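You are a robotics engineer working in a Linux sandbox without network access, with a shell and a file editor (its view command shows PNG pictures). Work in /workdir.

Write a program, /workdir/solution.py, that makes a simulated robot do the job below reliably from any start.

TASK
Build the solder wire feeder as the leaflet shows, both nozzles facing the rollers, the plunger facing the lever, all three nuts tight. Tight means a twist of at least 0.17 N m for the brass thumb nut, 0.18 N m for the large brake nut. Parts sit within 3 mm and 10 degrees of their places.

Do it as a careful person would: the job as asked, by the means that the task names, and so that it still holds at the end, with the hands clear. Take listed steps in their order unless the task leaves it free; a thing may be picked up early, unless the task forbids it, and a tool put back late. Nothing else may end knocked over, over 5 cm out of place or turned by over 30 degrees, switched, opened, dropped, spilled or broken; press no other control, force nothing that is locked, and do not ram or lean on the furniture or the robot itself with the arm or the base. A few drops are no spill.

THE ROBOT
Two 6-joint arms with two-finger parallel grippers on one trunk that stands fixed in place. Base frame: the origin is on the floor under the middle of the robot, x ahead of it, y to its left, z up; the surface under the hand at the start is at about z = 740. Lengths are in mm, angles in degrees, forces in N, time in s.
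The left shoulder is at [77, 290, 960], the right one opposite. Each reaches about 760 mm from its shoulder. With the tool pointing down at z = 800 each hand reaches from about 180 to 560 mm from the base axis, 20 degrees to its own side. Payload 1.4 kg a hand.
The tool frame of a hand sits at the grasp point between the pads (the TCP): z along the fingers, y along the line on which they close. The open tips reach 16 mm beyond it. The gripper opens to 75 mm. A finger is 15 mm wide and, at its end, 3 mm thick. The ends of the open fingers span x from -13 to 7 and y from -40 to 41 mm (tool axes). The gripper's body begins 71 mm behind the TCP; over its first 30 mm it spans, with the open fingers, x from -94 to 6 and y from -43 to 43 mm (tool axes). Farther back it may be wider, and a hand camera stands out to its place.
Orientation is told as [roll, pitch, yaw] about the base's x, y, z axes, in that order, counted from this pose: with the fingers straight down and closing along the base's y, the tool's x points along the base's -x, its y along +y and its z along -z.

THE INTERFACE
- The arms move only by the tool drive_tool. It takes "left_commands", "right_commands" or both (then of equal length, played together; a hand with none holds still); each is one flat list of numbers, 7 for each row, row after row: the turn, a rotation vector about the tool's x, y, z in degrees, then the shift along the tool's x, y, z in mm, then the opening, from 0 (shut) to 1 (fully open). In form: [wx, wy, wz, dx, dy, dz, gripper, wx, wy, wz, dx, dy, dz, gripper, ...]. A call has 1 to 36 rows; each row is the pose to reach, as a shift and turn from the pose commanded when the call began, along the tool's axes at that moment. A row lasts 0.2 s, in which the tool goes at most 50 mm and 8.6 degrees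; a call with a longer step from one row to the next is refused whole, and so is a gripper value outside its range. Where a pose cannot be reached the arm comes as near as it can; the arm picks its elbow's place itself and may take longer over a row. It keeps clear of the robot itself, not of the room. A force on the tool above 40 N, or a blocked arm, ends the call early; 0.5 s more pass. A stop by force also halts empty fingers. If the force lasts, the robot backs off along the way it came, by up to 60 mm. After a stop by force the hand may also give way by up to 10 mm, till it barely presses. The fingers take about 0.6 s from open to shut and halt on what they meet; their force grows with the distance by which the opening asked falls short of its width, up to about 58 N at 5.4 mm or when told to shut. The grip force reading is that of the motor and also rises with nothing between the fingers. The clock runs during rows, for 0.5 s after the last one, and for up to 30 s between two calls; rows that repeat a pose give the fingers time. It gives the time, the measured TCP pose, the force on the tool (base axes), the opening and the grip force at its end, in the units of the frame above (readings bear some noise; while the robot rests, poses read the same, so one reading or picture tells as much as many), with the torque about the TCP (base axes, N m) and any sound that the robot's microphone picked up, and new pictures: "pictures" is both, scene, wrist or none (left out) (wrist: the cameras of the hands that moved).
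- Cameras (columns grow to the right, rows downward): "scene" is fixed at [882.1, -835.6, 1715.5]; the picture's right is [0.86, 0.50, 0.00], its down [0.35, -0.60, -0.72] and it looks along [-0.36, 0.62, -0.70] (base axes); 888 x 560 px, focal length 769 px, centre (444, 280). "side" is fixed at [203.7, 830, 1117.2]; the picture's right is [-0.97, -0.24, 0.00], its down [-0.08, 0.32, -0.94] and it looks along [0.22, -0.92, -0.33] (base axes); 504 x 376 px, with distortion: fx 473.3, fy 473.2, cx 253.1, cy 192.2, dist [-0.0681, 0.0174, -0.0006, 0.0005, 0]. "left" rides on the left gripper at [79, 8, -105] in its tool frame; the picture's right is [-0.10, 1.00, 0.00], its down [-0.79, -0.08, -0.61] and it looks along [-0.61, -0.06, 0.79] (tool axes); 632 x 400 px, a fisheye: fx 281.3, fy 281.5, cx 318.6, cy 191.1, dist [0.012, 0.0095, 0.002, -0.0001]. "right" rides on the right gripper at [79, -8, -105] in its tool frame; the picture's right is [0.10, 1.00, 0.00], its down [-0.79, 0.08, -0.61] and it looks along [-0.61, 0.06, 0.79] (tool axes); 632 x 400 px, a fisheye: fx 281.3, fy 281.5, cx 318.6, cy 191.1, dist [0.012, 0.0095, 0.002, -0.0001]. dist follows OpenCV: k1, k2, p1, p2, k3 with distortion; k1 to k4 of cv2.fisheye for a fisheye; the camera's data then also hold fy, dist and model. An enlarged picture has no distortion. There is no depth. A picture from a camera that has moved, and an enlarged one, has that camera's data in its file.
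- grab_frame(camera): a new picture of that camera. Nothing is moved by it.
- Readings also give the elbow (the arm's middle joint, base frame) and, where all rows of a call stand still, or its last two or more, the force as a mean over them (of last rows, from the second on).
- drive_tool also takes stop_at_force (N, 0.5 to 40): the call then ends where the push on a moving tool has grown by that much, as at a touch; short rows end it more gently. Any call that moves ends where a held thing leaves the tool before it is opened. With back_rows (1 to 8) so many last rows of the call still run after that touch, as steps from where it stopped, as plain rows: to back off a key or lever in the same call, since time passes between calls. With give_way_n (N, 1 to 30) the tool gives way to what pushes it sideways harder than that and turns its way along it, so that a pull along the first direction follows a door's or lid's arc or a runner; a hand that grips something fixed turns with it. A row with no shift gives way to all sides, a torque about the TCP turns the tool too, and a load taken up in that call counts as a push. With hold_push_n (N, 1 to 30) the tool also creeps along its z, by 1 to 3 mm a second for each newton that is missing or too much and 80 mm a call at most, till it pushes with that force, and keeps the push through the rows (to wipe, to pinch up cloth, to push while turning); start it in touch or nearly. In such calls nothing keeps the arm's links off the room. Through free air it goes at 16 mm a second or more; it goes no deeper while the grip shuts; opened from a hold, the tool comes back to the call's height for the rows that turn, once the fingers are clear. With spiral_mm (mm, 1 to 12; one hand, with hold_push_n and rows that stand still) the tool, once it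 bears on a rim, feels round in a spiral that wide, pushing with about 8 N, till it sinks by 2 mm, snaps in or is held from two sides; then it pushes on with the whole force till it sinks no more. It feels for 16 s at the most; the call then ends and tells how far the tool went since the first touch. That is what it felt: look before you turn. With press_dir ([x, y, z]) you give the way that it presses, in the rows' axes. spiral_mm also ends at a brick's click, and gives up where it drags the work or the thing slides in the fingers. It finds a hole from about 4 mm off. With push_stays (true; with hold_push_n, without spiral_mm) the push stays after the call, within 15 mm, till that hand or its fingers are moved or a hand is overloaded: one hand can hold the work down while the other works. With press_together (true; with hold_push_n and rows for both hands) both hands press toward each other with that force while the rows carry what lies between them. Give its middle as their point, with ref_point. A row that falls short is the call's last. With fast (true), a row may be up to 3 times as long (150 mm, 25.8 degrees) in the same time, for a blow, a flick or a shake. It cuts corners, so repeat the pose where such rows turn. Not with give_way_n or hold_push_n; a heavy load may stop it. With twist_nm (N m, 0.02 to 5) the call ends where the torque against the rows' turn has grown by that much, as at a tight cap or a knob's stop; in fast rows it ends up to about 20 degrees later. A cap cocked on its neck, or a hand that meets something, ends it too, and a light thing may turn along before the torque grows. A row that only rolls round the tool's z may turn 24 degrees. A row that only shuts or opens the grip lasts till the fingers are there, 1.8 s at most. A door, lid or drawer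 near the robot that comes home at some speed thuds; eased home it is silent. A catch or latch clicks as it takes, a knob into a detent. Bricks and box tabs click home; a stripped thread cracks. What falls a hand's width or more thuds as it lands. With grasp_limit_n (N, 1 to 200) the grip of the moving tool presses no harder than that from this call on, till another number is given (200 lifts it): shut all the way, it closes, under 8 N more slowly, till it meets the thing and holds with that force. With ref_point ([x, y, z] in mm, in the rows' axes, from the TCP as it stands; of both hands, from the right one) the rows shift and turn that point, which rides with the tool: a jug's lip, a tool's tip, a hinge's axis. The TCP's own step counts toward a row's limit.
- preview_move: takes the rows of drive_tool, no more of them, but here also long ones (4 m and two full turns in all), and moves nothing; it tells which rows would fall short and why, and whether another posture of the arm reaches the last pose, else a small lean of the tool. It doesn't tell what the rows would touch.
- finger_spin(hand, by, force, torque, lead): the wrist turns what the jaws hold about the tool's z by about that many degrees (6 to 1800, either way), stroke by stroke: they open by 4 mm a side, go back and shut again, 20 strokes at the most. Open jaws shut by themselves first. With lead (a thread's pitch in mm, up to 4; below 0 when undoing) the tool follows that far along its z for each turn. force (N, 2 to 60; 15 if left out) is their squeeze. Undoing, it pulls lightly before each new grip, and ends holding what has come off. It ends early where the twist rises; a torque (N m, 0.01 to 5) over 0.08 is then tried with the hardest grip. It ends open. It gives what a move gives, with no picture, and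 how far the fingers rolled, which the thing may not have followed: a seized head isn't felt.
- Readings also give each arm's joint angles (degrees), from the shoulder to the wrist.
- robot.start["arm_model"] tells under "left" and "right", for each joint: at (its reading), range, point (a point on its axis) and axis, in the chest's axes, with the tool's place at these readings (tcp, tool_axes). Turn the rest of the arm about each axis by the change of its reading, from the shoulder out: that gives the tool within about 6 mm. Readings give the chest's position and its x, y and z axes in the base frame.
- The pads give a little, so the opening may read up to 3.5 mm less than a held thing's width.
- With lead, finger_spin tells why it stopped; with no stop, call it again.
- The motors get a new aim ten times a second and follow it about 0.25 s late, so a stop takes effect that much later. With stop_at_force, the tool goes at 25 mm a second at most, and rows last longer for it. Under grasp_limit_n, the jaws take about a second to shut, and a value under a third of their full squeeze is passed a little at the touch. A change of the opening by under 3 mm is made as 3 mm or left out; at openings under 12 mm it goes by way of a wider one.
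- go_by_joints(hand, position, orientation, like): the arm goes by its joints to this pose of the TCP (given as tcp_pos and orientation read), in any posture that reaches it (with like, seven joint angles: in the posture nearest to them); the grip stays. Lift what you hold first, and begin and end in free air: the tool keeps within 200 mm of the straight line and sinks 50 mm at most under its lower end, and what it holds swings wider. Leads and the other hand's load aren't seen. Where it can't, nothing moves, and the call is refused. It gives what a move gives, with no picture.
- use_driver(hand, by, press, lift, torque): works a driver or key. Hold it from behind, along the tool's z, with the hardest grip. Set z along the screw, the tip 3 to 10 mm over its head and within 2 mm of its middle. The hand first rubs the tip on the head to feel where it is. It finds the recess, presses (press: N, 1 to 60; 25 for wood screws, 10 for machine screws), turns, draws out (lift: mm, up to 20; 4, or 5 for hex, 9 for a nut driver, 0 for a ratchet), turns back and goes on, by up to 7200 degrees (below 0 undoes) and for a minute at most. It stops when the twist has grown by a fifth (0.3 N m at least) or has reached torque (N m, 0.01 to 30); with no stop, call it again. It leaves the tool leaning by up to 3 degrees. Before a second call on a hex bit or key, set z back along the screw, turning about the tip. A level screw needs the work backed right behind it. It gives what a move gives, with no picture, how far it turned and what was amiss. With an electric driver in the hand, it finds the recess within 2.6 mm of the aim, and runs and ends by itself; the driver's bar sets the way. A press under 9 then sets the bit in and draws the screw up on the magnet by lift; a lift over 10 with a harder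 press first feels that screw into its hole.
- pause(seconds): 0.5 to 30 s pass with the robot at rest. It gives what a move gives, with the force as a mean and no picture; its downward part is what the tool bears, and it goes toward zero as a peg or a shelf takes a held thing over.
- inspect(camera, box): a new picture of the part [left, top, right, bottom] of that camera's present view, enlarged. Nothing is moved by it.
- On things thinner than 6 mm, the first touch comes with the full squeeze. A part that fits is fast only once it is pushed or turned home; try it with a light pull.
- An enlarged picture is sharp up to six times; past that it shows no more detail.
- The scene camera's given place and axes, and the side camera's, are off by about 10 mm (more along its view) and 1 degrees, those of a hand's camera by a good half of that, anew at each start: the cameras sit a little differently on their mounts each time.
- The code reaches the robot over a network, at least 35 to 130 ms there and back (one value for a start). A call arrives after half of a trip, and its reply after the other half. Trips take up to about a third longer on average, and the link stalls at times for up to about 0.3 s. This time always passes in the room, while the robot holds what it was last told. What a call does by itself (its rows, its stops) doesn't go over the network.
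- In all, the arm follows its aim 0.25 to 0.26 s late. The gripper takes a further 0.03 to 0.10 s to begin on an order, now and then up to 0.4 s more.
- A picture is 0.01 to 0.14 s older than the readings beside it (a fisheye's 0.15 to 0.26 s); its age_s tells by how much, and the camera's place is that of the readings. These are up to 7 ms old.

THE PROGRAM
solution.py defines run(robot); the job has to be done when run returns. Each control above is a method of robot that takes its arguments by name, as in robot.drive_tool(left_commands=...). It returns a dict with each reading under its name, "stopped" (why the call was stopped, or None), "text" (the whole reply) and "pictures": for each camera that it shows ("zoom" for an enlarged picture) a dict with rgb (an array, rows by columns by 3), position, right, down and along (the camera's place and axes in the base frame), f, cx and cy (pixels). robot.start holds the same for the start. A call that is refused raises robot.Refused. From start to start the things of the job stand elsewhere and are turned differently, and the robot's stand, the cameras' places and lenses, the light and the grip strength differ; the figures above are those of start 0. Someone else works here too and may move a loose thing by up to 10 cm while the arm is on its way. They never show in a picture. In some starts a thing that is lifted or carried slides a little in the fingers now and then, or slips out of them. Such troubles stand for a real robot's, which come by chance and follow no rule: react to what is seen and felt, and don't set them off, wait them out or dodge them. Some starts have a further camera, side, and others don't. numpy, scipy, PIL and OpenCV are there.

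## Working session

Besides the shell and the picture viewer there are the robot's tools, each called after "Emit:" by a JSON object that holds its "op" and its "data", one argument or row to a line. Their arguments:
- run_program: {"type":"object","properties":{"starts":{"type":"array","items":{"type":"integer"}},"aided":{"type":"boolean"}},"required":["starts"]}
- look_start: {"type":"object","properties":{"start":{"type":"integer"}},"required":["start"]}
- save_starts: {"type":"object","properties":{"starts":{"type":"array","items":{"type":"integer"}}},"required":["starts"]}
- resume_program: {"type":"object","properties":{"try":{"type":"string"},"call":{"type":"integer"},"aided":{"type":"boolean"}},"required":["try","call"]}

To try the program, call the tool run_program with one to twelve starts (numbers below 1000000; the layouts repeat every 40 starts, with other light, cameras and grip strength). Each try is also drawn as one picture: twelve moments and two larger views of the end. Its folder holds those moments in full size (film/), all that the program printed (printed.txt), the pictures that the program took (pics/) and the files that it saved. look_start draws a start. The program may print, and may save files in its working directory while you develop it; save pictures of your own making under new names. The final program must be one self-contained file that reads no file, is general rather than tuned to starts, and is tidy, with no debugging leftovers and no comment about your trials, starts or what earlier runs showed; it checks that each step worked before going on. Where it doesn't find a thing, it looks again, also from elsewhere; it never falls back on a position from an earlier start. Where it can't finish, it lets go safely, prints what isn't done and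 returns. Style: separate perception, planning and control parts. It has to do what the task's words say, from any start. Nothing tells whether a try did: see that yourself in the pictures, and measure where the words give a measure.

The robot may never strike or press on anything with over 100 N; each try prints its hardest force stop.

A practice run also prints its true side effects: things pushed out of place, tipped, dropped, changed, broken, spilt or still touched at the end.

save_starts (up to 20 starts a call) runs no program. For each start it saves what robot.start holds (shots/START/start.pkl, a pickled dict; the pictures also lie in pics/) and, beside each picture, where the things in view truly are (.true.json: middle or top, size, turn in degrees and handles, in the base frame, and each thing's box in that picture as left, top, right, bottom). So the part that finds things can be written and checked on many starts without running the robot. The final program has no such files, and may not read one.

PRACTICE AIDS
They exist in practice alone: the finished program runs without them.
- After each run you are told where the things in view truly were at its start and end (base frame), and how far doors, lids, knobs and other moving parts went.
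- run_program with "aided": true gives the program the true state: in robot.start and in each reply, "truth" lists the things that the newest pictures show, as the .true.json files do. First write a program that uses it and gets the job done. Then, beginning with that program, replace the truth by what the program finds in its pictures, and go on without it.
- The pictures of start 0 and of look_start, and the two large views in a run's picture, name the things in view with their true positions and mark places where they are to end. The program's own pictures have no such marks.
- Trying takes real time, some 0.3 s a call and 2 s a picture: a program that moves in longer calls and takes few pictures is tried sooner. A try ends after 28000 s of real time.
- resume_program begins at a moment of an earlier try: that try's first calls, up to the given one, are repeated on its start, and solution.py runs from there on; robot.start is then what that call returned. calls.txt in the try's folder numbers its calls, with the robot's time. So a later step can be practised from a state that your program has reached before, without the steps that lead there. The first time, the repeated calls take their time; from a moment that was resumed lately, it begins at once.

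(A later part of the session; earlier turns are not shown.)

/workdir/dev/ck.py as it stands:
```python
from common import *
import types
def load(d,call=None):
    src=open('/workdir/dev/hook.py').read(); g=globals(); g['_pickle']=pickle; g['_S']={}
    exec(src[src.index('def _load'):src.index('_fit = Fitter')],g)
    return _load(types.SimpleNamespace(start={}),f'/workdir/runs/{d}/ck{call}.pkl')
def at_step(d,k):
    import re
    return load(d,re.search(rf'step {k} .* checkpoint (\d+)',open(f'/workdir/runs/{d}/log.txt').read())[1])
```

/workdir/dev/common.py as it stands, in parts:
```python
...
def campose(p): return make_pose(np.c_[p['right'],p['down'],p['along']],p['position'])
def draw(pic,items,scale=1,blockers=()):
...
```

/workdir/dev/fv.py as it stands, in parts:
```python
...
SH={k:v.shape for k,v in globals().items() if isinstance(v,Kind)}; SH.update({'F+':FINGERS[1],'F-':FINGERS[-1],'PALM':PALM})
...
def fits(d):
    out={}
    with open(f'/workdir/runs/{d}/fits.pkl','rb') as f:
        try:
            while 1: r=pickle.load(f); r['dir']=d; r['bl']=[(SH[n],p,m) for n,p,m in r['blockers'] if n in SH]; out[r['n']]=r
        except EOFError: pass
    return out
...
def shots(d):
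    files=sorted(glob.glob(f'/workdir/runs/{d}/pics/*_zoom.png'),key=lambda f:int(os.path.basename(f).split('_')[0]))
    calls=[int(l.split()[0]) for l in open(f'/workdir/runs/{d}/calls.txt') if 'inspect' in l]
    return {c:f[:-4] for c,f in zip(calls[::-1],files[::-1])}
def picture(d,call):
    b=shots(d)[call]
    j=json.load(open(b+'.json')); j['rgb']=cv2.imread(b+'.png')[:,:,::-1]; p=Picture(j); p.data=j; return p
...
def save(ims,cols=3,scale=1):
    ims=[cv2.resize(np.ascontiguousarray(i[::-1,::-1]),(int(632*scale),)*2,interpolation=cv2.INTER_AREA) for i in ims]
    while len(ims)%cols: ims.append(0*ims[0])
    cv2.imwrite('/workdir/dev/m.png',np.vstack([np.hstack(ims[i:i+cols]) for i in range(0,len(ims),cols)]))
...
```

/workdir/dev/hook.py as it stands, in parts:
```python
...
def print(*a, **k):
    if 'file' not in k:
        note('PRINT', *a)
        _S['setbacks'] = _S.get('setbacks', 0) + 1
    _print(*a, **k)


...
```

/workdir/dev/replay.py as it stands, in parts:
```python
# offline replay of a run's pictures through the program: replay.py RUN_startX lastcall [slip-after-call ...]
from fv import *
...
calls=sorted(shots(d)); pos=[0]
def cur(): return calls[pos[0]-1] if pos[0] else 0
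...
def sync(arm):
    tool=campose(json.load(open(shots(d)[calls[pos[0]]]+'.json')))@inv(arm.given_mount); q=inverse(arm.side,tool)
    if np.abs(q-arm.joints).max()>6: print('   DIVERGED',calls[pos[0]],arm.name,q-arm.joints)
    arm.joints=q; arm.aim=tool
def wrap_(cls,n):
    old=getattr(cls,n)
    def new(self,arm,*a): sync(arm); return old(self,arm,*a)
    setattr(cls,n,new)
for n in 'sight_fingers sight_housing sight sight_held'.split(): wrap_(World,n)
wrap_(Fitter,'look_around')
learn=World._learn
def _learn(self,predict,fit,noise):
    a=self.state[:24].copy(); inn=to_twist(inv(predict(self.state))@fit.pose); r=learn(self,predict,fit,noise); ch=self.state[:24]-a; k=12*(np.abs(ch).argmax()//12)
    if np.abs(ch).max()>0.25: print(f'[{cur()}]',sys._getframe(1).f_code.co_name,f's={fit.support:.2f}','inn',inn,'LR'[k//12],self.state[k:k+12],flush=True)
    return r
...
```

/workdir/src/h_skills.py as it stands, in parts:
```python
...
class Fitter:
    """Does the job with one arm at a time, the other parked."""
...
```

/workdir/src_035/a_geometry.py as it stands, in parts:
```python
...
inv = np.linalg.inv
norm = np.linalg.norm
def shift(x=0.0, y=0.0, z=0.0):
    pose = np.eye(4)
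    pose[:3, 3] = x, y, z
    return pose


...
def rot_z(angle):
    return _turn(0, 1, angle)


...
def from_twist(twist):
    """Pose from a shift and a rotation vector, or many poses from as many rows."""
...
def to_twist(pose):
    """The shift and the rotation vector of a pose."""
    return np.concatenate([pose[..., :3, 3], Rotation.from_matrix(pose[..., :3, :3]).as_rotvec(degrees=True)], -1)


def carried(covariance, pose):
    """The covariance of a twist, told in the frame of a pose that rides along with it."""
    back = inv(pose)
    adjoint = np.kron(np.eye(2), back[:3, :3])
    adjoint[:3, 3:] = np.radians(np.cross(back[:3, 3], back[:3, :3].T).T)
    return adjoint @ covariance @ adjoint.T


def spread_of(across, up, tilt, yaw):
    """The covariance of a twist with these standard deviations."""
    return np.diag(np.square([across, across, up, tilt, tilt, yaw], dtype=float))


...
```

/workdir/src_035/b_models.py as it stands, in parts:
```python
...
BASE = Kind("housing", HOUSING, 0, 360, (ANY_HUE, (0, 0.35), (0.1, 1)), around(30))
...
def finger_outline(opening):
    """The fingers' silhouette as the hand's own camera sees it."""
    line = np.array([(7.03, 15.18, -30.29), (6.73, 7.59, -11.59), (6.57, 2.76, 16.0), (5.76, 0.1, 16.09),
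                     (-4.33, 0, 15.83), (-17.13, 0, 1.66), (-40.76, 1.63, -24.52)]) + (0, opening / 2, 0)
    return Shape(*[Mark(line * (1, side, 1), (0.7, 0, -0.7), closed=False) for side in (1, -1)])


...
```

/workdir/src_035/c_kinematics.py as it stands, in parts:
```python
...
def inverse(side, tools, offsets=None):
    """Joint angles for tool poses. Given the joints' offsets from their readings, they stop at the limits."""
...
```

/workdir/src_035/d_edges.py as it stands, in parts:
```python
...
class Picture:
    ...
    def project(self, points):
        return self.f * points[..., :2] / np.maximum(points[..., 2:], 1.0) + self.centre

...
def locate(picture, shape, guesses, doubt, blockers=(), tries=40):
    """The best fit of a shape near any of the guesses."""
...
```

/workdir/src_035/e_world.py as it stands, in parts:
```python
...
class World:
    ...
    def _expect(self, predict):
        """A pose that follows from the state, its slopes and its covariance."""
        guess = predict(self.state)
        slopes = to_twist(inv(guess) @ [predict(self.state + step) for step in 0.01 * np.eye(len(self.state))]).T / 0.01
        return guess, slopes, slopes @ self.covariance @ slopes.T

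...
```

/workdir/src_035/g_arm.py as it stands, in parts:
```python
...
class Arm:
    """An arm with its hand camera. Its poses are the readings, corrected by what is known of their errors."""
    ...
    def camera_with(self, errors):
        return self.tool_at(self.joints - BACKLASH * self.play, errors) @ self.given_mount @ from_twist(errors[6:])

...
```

```bash
cd /workdir/dev; grep -n "def finger_outline" -A14 ../src/b_models.py; grep -n "def view_pose" -A16 ../src/f_planning.py; cat > t4.py <<'E'
from fv import *
d='035_start355'; st=pickle.load(open('/workdir/shots/355/start.pkl','rb'))
import types
f=Fitter(types.SimpleNamespace(start=st)); w=f.world; arm=f.arms[0]
predict=lambda state: inv(arm.given_mount@from_twist(state[6:12]))
guess,_,spread=w._expect(predict); p=picture(d,3)
for op in (74.6,74.8,74.9,75,75.1,75.2,75.4):
    fit=locate(p,finger_outline(op),[guess],1.5*spread,tries=300)
    print(op,round(fit.support,2),fit.count,to_twist(inv(arm.given_mount)@inv(fit.pose)))
for c in (3,7,9,11,13,14,16,17,18,19,20,21,22,23,24,25,26,27,28,29): j=picture(d,c).data; print(c,j['position'],j['f'],end=' | ')
save([picture(d,c).rgb[:,:,::-1] for c in (3,4,7,9,13,14,16,17,18,19,20,21,22,23,24,25,26,27,28,29,32)],7,0.3)
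E
python3 t4.py
```

```text
166:def finger_outline(opening):
167-    """The fingers' silhouette as the hand's own camera sees it."""
168-    line = np.array([(7.03, 15.18, -30.29), (6.73, 7.59, -11.59), (6.57, 2.76, 16.0), (5.76, 0.1, 16.09),
169-                     (-4.33, 0, 15.83), (-17.13, 0, 1.66), (-40.76, 1.63, -24.52)]) + (0, opening / 2, 0)
170-    return Shape(*[Mark(line * (1, side, 1), (0.7, 0, -0.7), closed=False) for side in (1, -1)])
171-
172-
173-def gripper_blockers(tool, opening, margin):
174-    return [(FINGERS[side], tool @ shift(0, side * opening / 2), margin) for side in FINGERS] + [(PALM, tool, margin)]
12:def view_pose(arm, point, distance, turn=0.0):
13-    """A tool pose from which the camera sees a point clear of the fingers, as steeply as the arm allows."""
14-    target = apply(arm.mount, distance * np.array([0, -0.32, 0.947]))
15-    for tilt in (0, 8, 16, 24, 32, 40):
16-        tool = shift(*point) @ pointing(bearing(arm.side, point) + turn, tilt) @ shift(*-target)
17-        tool[0, 3], tool[2, 3] = max(tool[0, 3], 230), max(tool[2, 3], CRUISE + 20)
18-        if arm.room_at(tool) > 1 and tool[0, 3] < 500:
19-            break
20-    return tool
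21-
22-
23-def park_pose(arm):
24-    return shift(*shoulder(arm.side)) @ rot_z(50 * arm.side) @ shift(260, 0, 20) @ DOWN
25-
26-
27-@cache
28-def hand_points(opening):
74.6 0.99 187 [  4.33  -2.36 -11.8   -0.2   -0.2    0.33]
74.8 0.99 185 [  4.29  -2.36 -12.22  -0.22  -0.19   0.31]
74.9 0.99 186 [  4.31  -2.41 -12.43  -0.25  -0.19   0.32]
75 0.99 186 [  4.29  -2.47 -12.64  -0.29  -0.18   0.31]
75.1 0.99 185 [  4.4   -2.44 -12.86  -0.28  -0.22   0.32]
75.2 0.99 185 [  4.42  -2.43 -13.07  -0.29  -0.23   0.33]
75.4 1.0 186 [  4.33  -2.52 -13.49  -0.35  -0.19   0.33]
3 [278.6, 122.9, 1090.5] 521.8 | 7 [522.4, 75.4, 902.4] 476.6 | 9 [221.4, -189.2, 898.5] 676.5 | 11 [242.7, 180.7, 1099.0] 469.0 | 13 [318.3, 306.1, 1095.1] 469.0 | 14 [318.3, 306.1, 1095.1] 569.3 | 16 [311.5, 209.8, 1058.3] 469.0 | 17 [311.5, 209.8, 1058.3] 1421.7 | 18 [311.5, 209.8, 1058.3] 1413.2 | 19 [311.5, 209.8, 1058.3] 1370.7 | 20 [311.5, 209.8, 1058.3] 1458.3 | 21 [311.6, 209.9, 1058.3] 1348.5 | 22 [311.6, 209.9, 1058.3] 1390.9 | 23 [311.6, 209.9, 1058.3] 1428.9 | 24 [311.6, 209.9, 1058.3] 1602.1 | 25 [311.6, 209.9, 1058.3] 1578.8 | 26 [311.6, 209.9, 1058.3] 1318.4 | 27 [311.6, 209.9, 1058.3] 1397.8 | 28 [311.6, 209.9, 1058.3] 1361.5 | 29 [311.6, 209.9, 1058.3] 1205.9 | 
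```

View /workdir/dev/m.png

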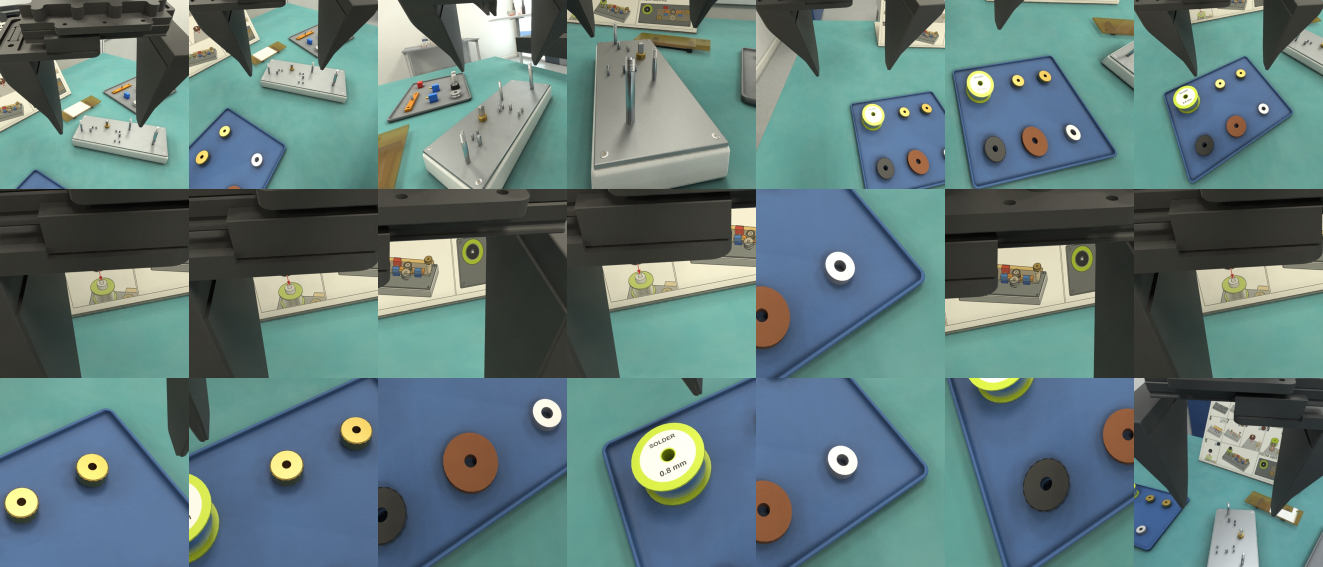

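```bash
cd /workdir/dev; python3 - <<'E'
s=open('replay.py').read()
s=s.replace("wrap_(Fitter,'look_around')","""def group():
    k=pos[0]; out=[]
    while calls[k]==calls[k-1]+1: out.append(calls[k]); k+=1
    return out
around_=Fitter.look_around
def look_around(self,arm,wanted): sync(arm); around_(self,arm,wanted); pos[0]+=len(group())
Fitter.look_around=look_around
look_=Arm.look
def look(self,points,border=6):
    if sys._getframe(1).f_code.co_name!='_confirm': return look_(self,points,border)
    return min((picture(d,c) for c in group() or [cur()]),key=lambda p:norm(p.project(points.mean(0))-p.size/2))
Arm.look=look
bad=[0]""")
s=s.replace(">6: print('   DIVERGED',calls[pos[0]],arm.name,q-arm.joints)",">15: print('   DIVERGED',calls[pos[0]],arm.name,q-arm.joints); bad[0]+=1; assert bad[0]<4")
open('replay.py','w').write(s)
E
timeout 570 python3 -u replay.py 035_start355 470 226 2>/dev/null | grep -v "found" | cut -c1-190 | tail -40
```

```text
[3] sight_fingers s=0.99 inn [-8.72 -4.71  8.93  0.02  0.29 -0.36] L [ -0.    -0.    -0.    -0.    -0.    -0.     4.11  -2.36 -12.67  -0.26  -0.14   0.29]
[4] _confirm s=0.89 inn [ -0.99 -14.48 -13.84   3.31   1.74   0.  ] L [  0.    -0.46  -0.4   -2.79   0.38  -0.08   4.11  -2.39 -12.67  -0.28  -0.13   0.29]
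[7] sight_housing s=0.86 inn [-12.1   11.2  -14.26   3.59   2.37  -0.43] L [  0.04  -1.98  -0.12  -1.77  -0.18  -6.39   4.19  -2.07 -12.66  -0.12  -0.17   0.3 ]
[32] sight_fingers s=0.98 inn [ 3.13 -1.26 -4.46 -0.45 -0.13  0.33] R [-0.   -0.   -0.   -0.   -0.   -0.    1.26  0.21  5.51  0.17 -0.13 -0.51]
[33] sight_housing s=0.74 inn [-14.13 -10.6   -5.26  -0.57   2.58   4.5 ] R [ 0.42 -0.27 -0.13 -2.15 -0.42  0.7   1.31  0.18  5.51  0.15 -0.15 -0.5 ]
[35] sight_housing s=0.85 inn [ 0.39 -0.02  0.09 -0.96  0.06  0.44] R [ 0.19 -0.21 -0.26 -2.   -1.03 -0.85  1.65 -0.11  5.52  0.01 -0.29 -0.52]
[37] sight_housing s=0.87 inn [-1.84  0.71 -0.18 -0.14  0.2   0.05] R [ 0.16 -0.31 -0.16 -2.08 -1.04 -0.27  1.45 -0.01  5.53  0.05 -0.2  -0.53]
== drive roller 56
[56] leg right 28 True [0. 0. 1.] [0. 0. 1.] [ 479.4  -118.24  781.91]
== pinch lever 85
[85] leg right 6 True [0. 0. 1.] [0. 0. 1.] [466.02 -92.12 773.91]
== spring block 112
[112] leg right 22 True [0. 0. 1.] [0. 0. 1.] [424.46 -91.   773.95]
== pinch roller 140
[140] leg right 27 True [0. 0. 1.] [0. 0. 1.] [467.4  -91.31 782.  ]
== wire guide 170
[170] leg right 12 True [0. 0. 1.] [0. 0. 1.] [ 443.64 -119.92  774.01]
== wire guide 201
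[201] leg right 12 False [0. 0. 1.] [0. 0. 1.] [ 250. -180.  740.]
[212] leg right 12 True [0. 0. 1.] [0. 0. 1.] [504.25 -88.87 774.02]
Setback: the wire guide has slipped.
   DIVERGED 231 right [  4.76 -40.11  54.69  -5.88   0.34   0.44]
[234] leg right 22 False [ 0. -1.  0.] [-0.81  0.    0.59] [ 520.57 -440.76  752.17]
[245] leg right 12 False [-0.81  0.    0.59] [0. 0. 1.] [250.  60. 740.]
Setback: the wire guide is not where it was.
[258] leg right 22 False [ 0. -1.  0.] [ 0. -1.  0.] [324.46 -50.41 746.01]
[270] leg left 22 False [ 0. -1.  0.] [-0.81  0.    0.59] [334.48  27.76 748.17]
[291] leg left 12 False [-0.81  0.    0.59] [0. 0. 1.] [250.  20. 740.]
Setback: the wire guide is not where it was.
[304] leg left 22 False [ 0. -1.  0.] [1. 0. 0.] [335.54 -69.59 750.01]
[306] sight s=0.90 inn [-3.69  1.43 -2.81 -2.43 -1.03  0.42] L [ -0.3   -2.51   1.37  -3.42  -0.24  -5.05   3.91  -1.72 -12.67   0.03  -0.04   0.29]
[321] leg left 12 False [1. 0. 0.] [0. 0. 1.] [250. 100. 740.]
[336] leg right 12 True [0. 0. 1.] [0. 0. 1.] [504.11 -88.65 774.1 ]
Setback: the wire guide is not in the fingers as it was.
   DIVERGED 377 right [-86.16  -5.44   4.77  -0.73  -0.34  -7.01]
   DIVERGED 380 left [ 15.22  78.06 -87.91  -1.62   4.01  49.32]
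   DIVERGED 383 left [ 17.86  76.77 -88.68   1.21   3.54   7.69]
```

```bash
cd /workdir/dev; cat > t5.py <<'E'
from fv import *
import types
d='035_start355'; st=pickle.load(open('/workdir/shots/355/start.pkl','rb'))
f=Fitter(types.SimpleNamespace(start=st)); arm=f.arms[0]; H=shift(429,-128,774)@rot_z(26.5)
obs=[]
for c,k in ((4,0),(7,0),(9,0),(301,5),(463,9),(488,9),(615,10),(753,11),(817,11)):
    p=picture(d,c); cam=campose(p.data); g=inv(cam)@H; doubt=spread_of(8,8,1,1)+carried(spread_of(4,6,3,3),g)
    ft=locate(p,SH[f'BASE{k}' if k else 'BASE'],[g],doubt,[],1500); ft=locate(p,SH[f'BASE{k}' if k else 'BASE'],[ft.pose],doubt/9,[],200)
    obs.append((c,inverse(1,cam@inv(arm.given_mount)),ft))
def res(e,Hh=H):
    out=[]
    for c,q,ft in obs:
        arm.joints=q; out.append(to_twist(inv(Hh)@arm.camera_with(e)@ft.pose))
    return np.array(out)
m=np.array([4.11,-2.36,-12.67,-.26,-.14,.29])
r=least_squares(lambda e:np.r_[(res(e)*[1,1,1,4,4,4]).ravel(),(e[6:]-m)*[3,3,3,6,6,6]],np.r_[np.zeros(6),m])
print(r.x)
A=res(np.array([0.04,-1.98,-0.12,-1.77,-0.18,-6.39,4.19,-2.07,-12.66,-0.12,-0.17,0.3])); B=res(np.array([-0.3,-2.51,1.37,-3.42,-0.24,-5.05,3.91,-1.72,-12.67,0.03,-0.04,0.29]))
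for (c,q,ft),x,a,b in zip(obs,res(r.x),A,B): print(c,q.round(),round(ft.support,2),x.round(1),a[:3].round(1),b[:3].round(1))
E
python3 t5.py; sed -i 's/if np.abs(ch).max()>0.25:/if np.abs(ch).max()>float(os.environ.get("CH",.25)) and k==int(os.environ.get("K",k)):/' replay.py;  K=0 CH=0.04 timeout 500 python3 -u replay.py 035_start355 345 226 2>/dev/null | grep " inn " | cut -c1-160 | tail -30
```

```text
[  0.88  -3.43   4.94  -5.55  -0.7   -0.86   3.56  -2.51 -13.37  -0.02   0.4    1.11]
4 [41. 26. 67. 79. 90. -1.] 0.85 [-0.5  0.  -3.4 -0.1 -0.  -0.7] [-2.6  2.9  8.2] [ 5.1 -0.7  7.2]
7 [ 32.  74.  14.  89.  50. -79.] 0.86 [-5.6 -1.5 -9.3  1.7  2.  -0.3] [ 3.7  3.1 -1.6] [ 8.7  0.6 -2.9]
9 [ 66.  66.  30.  79. 130.  86.] 0.8 [-0.  -2.6  1.  -0.   1.1 -0. ] [11.8 -0.7 13.1] [14.2 -3.6 11.1]
301 [46. 34. 68. 83. 91.  6.] 0.67 [ 0.2  1.7 -0.6 -0.   0.  -0.7] [-5.6 -2.4 11.5] [ 2.7 -3.9 10. ]
463 [50. 59. 49. 46. 88.  3.] 0.93 [ 1.8 -1.5  3.  -0.3  0.2 -0.3] [19.  -5.2 14.4] [20.7 -5.7 12.9]
488 [51. 50. 70. 27. 90.  2.] 0.88 [ 1.4  1.7  2.2 -0.4  0.2 -0.2] [19.6 -5.9 14.4] [20.9 -5.2 13. ]
615 [37. 61. 45. 48. 87. -1.] 0.89 [ 2.3 -4.5  3.  -0.3 -0.2 -0.1] [16.8  4.7  9.5] [19.7  0.9  9.2]
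753 [57. 57. 46. 60. 88. -2.] 0.82 [ 3.6 -0.7  3.1 -0.3  0.3 -0.2] [ 16.6 -10.   15.8] [19.2 -9.4 13.7]
817 [56. 45. 72. 38. 87. -1.] 0.85 [ 2.5  3.1  1.1 -0.3  0.4 -0.3] [ 16.9 -10.8  15.8] [19.  -8.7 13.6]
[3] sight_fingers s=0.99 inn [-8.72 -4.71  8.93  0.02  0.29 -0.36] L [ -0.    -0.    -0.    -0.    -0.    -0.     4.11  -2.36 -12.67  -0.26  -0.14   0.29]
[4] _confirm s=0.89 inn [ -0.99 -14.48 -13.84   3.31   1.74   0.  ] L [  0.    -0.46  -0.4   -2.79   0.38  -0.08   4.11  -2.39 -12.67  -0.28  -0.13   0.29]
[7] sight_housing s=0.86 inn [-12.1   11.2  -14.26   3.59   2.37  -0.43] L [  0.04  -1.98  -0.12  -1.77  -0.18  -6.39   4.19  -2.07 -12.66  -0.12  -0.17   0.3 ]
[16] _confirm s=0.90 inn [-3.69  0.02  7.23 -0.25 -0.62  0.  ] L [  0.04  -2.05   0.09  -1.9   -0.23  -6.42   4.2   -2.01 -12.66  -0.1   -0.17   0.3 ]
[16] _confirm s=0.94 inn [-3.9   1.05  6.3  -0.45 -0.61  0.  ] L [  0.04  -2.12   0.27  -1.97  -0.25  -6.47   4.18  -1.99 -12.66  -0.08  -0.16   0.3 ]
[16] _confirm s=1.00 inn [-1.93  0.5   7.73 -0.16 -0.05  0.  ] L [  0.04  -2.2    0.5   -2.21  -0.26  -6.34   4.17  -1.96 -12.65  -0.07  -0.16   0.3 ]
[16] _confirm s=0.91 inn [-3.74 -1.2   7.69 -0.11  0.04 -0.  ] L [  0.04  -2.26   0.69  -2.36  -0.32  -6.32   4.21  -1.9  -12.65  -0.04  -0.18   0.3 ]
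[16] _confirm s=0.92 inn [-2.39  2.27  7.65 -0.65 -0.    0.  ] L [  0.04  -2.34   0.9   -2.54  -0.31  -6.24   4.16  -1.89 -12.64  -0.04  -0.16   0.3 ]
[16] _confirm s=0.93 inn [-1.86 -0.85  6.85 -0.09 -0.13  0.  ] L [  0.04  -2.4    1.07  -2.74  -0.33  -6.13   4.18  -1.86 -12.64  -0.02  -0.16   0.3 ]
[277] sight s=0.87 inn [-0.    0.   -0.    1.42 -0.   -1.05] L [ -0.38  -2.45   1.14  -2.79  -0.28  -5.94   4.07  -1.88 -12.64  -0.03  -0.11   0.3 ]
[280] sight s=0.87 inn [-0.5  -0.1   0.87  0.39 -0.18 -1.34] L [ -0.36  -2.45   1.13  -2.8   -0.22  -5.87   4.06  -1.95 -12.64  -0.07  -0.11   0.3 ]
[301] _confirm s=0.88 inn [ 1.29 -2.15 -1.49  0.45  0.   -0.07] L [ -0.36  -2.46   1.18  -2.84  -0.22  -5.86   4.05  -1.94 -12.64  -0.07  -0.1    0.3 ]
[304] sight s=0.89 inn [-1.87 -3.75 -2.36 -0.45 -0.15  0.03] L [ -0.35  -2.44   1.24  -3.    -0.24  -5.7    4.03  -1.89 -12.64  -0.04  -0.09   0.3 ]
[306] sight s=0.90 inn [-3.69  1.43 -2.81 -2.43 -1.03  0.42] L [ -0.3   -2.51   1.37  -3.42  -0.24  -5.05   3.91  -1.72 -12.67   0.03  -0.04   0.29]
[310] sight s=0.95 inn [-0.91  0.17  0.78 -1.64 -0.2   0.45] L [ -0.3   -2.52   1.41  -3.56  -0.29  -4.82   3.89  -1.61 -12.68   0.08  -0.04   0.28]
[327] sight s=0.92 inn [-0.    0.    0.    0.   -0.9  -1.65] L [ -0.31  -2.51   1.41  -3.59  -0.32  -4.69   3.87  -1.54 -12.68   0.12  -0.03   0.26]
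[330] sight s=0.93 inn [-0.27 -0.85  0.47  0.39 -0.51 -1.93] L [ -0.31  -2.5    1.41  -3.63  -0.36  -4.52   3.84  -1.47 -12.69   0.16  -0.02   0.25]
```

```bash
cd /workdir/dev; sed -i 's/(res(e)\*\[1,1,1,4,4,4\]).ravel()/np.delete(res(e)*[1,1,1,4,4,4],1,0).ravel()/' t5.py; python3 t5.py | cut -c1-90; sed -n 1,12p ../runs/035_start355/calls.txt | tr '\n' '|'; cat ../src/c_kinematics.py
```

```text
[  1.23  -2.22   3.16  -4.08  -0.08  -0.7    4.08  -2.66 -13.31  -0.6    0.24   0.6 ]
4 [41. 26. 67. 79. 90. -1.] 0.85 [-0.5 -0.4 -3.4  0.2  0.1 -0.5] [-2.6  2.9  8.2] [ 5.1 -0
7 [ 32.  74.  14.  89.  50. -79.] 0.86 [-10.5   3.  -12.    3.    2.8  -0.5] [ 3.7  3.1 -1
9 [ 66.  66.  30.  79. 130.  86.] 0.8 [ 0.7 -1.6  2.   0.1 -0.  -0.2] [11.8 -0.7 13.1] [14
301 [46. 34. 68. 83. 91.  6.] 0.67 [ 0.9  0.8 -0.7  0.3 -0.1 -0.6] [-5.6 -2.4 11.5] [ 2.7 
463 [50. 59. 49. 46. 88.  3.] 0.93 [ 0.  -1.6  0.8  0.   0.3 -0.1] [19.  -5.2 14.4] [20.7 
488 [51. 50. 70. 27. 90.  2.] 0.88 [-0.2  0.4 -0.  -0.1  0.5 -0.1] [19.6 -5.9 14.4] [20.9 
615 [37. 61. 45. 48. 87. -1.] 0.89 [ 0.3 -5.1  1.   0.   0.1  0.1] [16.8  4.7  9.5] [19.7 
753 [57. 57. 46. 60. 88. -2.] 0.82 [ 1.9 -0.2  1.2  0.1  0.4 -0. ] [ 16.6 -10.   15.8] [19
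817 [56. 45. 72. 38. 87. -1.] 0.85 [ 1.   2.1 -0.7  0.1  0.5 -0.1] [ 16.9 -10.8  15.8] [19
1 4.0 s drive_tool|2 8.2 s drive_tool|3 8.3 s inspect|4 8.7 s inspect|5 10.8 s inspect|6 16.6 s drive_tool|7 16.8 s inspect|8 24.3 s drive_tool|9 24.4 s inspect|10 30.4 s drive_tool|11 30.5 s inspect|12 34.7 s drive_tool|# =============================================================================
# Kinematics of an arm; all functions take many postures at once
# =============================================================================

DOWN = np.diag([-1.0, 1.0, -1.0, 1.0])
UPPER_ARM, FOREARM, WRIST, HAND = 264.0, (-60, 0, 245), 74.73, (43.75, 0, 165.8)
STRAIGHT = np.degrees(np.arctan2(-FOREARM[0], FOREARM[2]))      # elbow angle at full reach
LOWEST = np.array([-140, -80, STRAIGHT + 13, -86, 6, -116])
HIGHEST = np.array([165, 110, 165, 86, 174, 116])
STRETCHED = 52              # elbow angle under which friction spoils both the aim and the force reading
FRICTION_LAG = np.array([0.08, 0.24, 0.14, 0.46, 0.52, 0.53])   # how far each motor stays behind its aim
BACKLASH = np.array([0.15, 0.03, 0.02, 0.03, 0.1, 0.06])        # how far each link stays behind its motor


def shoulder(side):
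    return np.array([59.76, 300.0 * side, 960.28])


def bearing(side, point):
    """The heading from a shoulder to a point; side is 1 for the left arm and -1 for the right."""
    x, y = point[:2] - shoulder(side)[:2]
    return np.degrees(np.arctan2(y, x))


def pointing(yaw, tilt):
    """The tool's orientation, its fingers tilted from the vertical toward the heading yaw."""
    return rot_z(yaw) @ rot_y(-tilt) @ DOWN


def forward(side, joints):
    q = np.moveaxis(joints, -1, 0)
    return (shift(*shoulder(side)) @ rot_z(-side * q[0]) @ shift(20) @ rot_y(q[1]) @ shift(z=UPPER_ARM)
            @ rot_y(q[2]) @ shift(*FOREARM) @ rot_y(q[3]) @ shift(z=WRIST)
            @ rot_x(side * (90 - q[4])) @ rot_z(-side * q[5]) @ shift(*HAND))


def inverse(side, tools, offsets=None):
    """Joint angles for tool poses. Given the joints' offsets from their readings, they stop at the limits."""
    def angle(y, x):
        return np.degrees(np.arctan2(y, x))

    lowest, highest = (LOWEST - 13, HIGHEST + 13) if offsets is None else (LOWEST + offsets, HIGHEST + offsets)
    x, y, z = np.moveaxis(tools[..., :3, 3] - tools[..., :3, :3] @ HAND - shoulder(side), -1, 0)
    heading = angle(y, x)
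    axes = rot_z(-heading) @ tools
    pitch = angle(axes[..., 0, 2], axes[..., 2, 2]) % 360
    axes = rot_y(-pitch) @ axes
    out = np.hypot(x, y) - 20 - WRIST * np.sin(np.radians(pitch))
    up = z - WRIST * np.cos(np.radians(pitch))
    fore = norm(FOREARM)
    cosine = (out ** 2 + up ** 2 - UPPER_ARM ** 2 - fore ** 2) / (2 * UPPER_ARM * fore)
    bend = np.arccos(np.clip(cosine, -1, np.cos(np.radians(lowest[2] - STRAIGHT))))
    lean = angle(out, up) - angle(fore * np.sin(bend), UPPER_ARM + fore * np.cos(bend))
    elbow = np.degrees(bend) + STRAIGHT
    joints = (-side * heading, lean, elbow, pitch - lean - elbow,
              90 - side * angle(-axes[..., 1, 2], axes[..., 2, 2]), -side * angle(-axes[..., 0, 1], axes[..., 0, 0]))
    return np.clip(np.stack(joints, -1), lowest, highest)


def joint_room(joints):
    """Degrees left before the nearest limit."""
    return np.minimum(joints - LOWEST, HIGHEST - joints).min(-1)


def sag(joints):
    """How far the arm's weight bends the joints beyond their readings."""
    q = np.radians(np.moveaxis(joints, -1, 0))
    pitch, none = q[1] + q[2] + q[3], 0 * q[0]
    bends = none, 0.34 * np.sin(q[1]), none, 0.44 * np.sin(pitch), -0.2 * np.cos(q[4]) * np.cos(pitch), none
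    return np.stack(bends, -1)
```

```bash
cd /workdir/dev; cat > t6.py <<'E'
from fv import *
from ck import at_step
E=[];S=[];I=[];Q=[]
for d in sorted(glob.glob('/workdir/runs/0[23][924]_start*')):
    d=d.split('/')[-1]
    if d[:3] not in ('029','032','034'): continue
    f=at_step(d,9); E+=[a.errors.copy() for a in f.arms]
    F=[r for r in fits(d).values() if r['who']=='sight_housing']
    S+=[r['support'] for r in F if r['tries']==8]
    first={}
    for r in F: first[r['call']]=r
    R=list(first.values())[:5]
    for k,r in enumerate(R):
        arm=f.arms[k>=2]; q=inverse(arm.side,campose(json.load(open(shots(d)[r['call']]+'.json')))@inv(arm.given_mount)); Q.append(q[2])
        if k in (1,4): I.append(norm(to_twist(inv(r['guesses'][0])@r['pose'])*[1,1,1,3,3,3]))
E=np.array(E); print('sd',E.std(0),'\nmean',E.mean(0),'\nmax',np.abs(E).max(0))
print('support pct',np.percentile(S,[.3,1,2,5,10,25,50]),len(S)); print('third view',np.sort(I).round(1)[-24:]); print('elbows',np.sort(Q).round()[:50])
E
python3 t6.py
```

```text
sd [1.12 0.43 0.49 2.18 1.41 2.03 2.92 3.42 6.49 0.38 0.35 0.33] 
mean [ 0.05 -0.16 -0.04  0.03  0.71 -0.02  0.15  0.15  1.37  0.   -0.01 -0.01] 
max [ 2.59  1.05  1.1   5.51  4.03  5.46  7.83  8.36 15.11  0.93  1.02  0.91]
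support pct [0.24 0.45 0.7  0.76 0.79 0.83 0.87] 3198
third view [2.8 2.8 2.8 2.9 2.9 2.9 3.  3.  3.  3.1 3.3 3.3 3.4 3.6 3.7 3.7 4.2 4.3 4.4 5.  5.1 5.4 6.4 6.6]
elbows [25. 26. 27. 28. 28. 30. 30. 31. 31. 31. 32. 33. 33. 33. 33. 33. 34. 34. 35. 35. 35. 35. 36. 39. 39. 39. 39. 40. 40. 41. 41. 41. 42. 42. 42. 42. 42. 43. 43. 43. 43. 44. 44. 44. 44. 45. 45. 45. 45.
 45.]
```

```bash
cd /workdir/dev; python3 - <<'E'
s=open('t5.py').read()
s=s[:s.index('r=least_squares')]+'''
Hx=lambda e: shift(e[12],e[13],0)@H@rot_z(e[14])
for drop in ([],[1],[2]):
    r=least_squares(lambda e:np.r_[np.delete(res(e[:12],Hx(e))*[1,1,1,4,4,4],drop,0).ravel(),(e[6:12]-m)*[3,3,3,6,6,6],e[:3]/1.0],np.r_[np.zeros(6),m,0,0,0])
    print(drop,r.x)
    for (c,q,ft),x in list(zip(obs,res(r.x[:12],Hx(r.x))))[:7]: print('  ',c,x.round(1))
save([draw(picture(d,c),[(BASE.shape,ft.pose)]) for c,q,ft in obs[1:3]],2,0.8)
'''
open('t5.py','w').write(s)
E
python3 t5.py
```

```text
[] [  0.    -2.26   2.91  -4.94  -0.66  -1.86   3.95  -2.26 -12.94   0.1    0.34   0.77  10.85   1.85  -0.19]
   4 [-2.1  0.1 -1.6 -0.2 -0.1 -0.4]
   7 [ -6.2   1.5 -11.    1.4   1.5   0. ]
   9 [-1.7 -0.5 -0.1  0.   1.1  0.3]
   301 [-2.4  0.8  0.4 -0.2  0.2 -0.4]
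   463 [ 2.3 -0.9  2.5 -0.4 -0.1  0. ]
   488 [ 2.1  0.8  2.4 -0.5 -0.1  0.1]
   615 [ 3.  -1.4  1.9 -0.3 -0.4  0.2]
[1] [ -0.    -0.24  -0.32  -3.05   0.23  -1.33   4.03  -2.26 -12.68  -0.32  -0.13   0.36  15.53   0.74   0.36]
   4 [-1.   0.1 -1.   0.1 -0.  -0.4]
   7 [-10.4  11.  -16.    2.9   1.9  -0.4]
   9 [-0.8  0.5  0.6 -0.2 -0.1 -0.1]
   301 [-0.8  0.2  0.6  0.1  0.  -0.4]
   463 [ 0.1 -0.  -0.2 -0.1  0.1  0.1]
   488 [ 0.2 -0.5 -0.  -0.2  0.1  0.2]
   615 [ 1.4 -1.  -0.7  0.  -0.2  0.3]
[2] [ -0.    -1.89   2.14  -4.87  -1.09  -1.79   4.    -2.23 -13.06   0.51   0.57   0.92  11.98  -0.1   -0.16]
   4 [-2.2  0.1 -1.2 -0.3  0.1 -0.4]
   7 [ -5.4   0.6 -11.    1.    1.3   0.2]
   9 [-4.7  0.6 -2.6 -0.   1.9  0.4]
   301 [-2.7  1.1  0.3 -0.2  0.3 -0.3]
   463 [ 1.8 -0.7  2.3 -0.4  0.1  0. ]
   488 [ 1.7  0.4  2.4 -0.4  0.1  0.1]
   615 [ 3.  -1.2  2.1 -0.3 -0.3  0.2]
```

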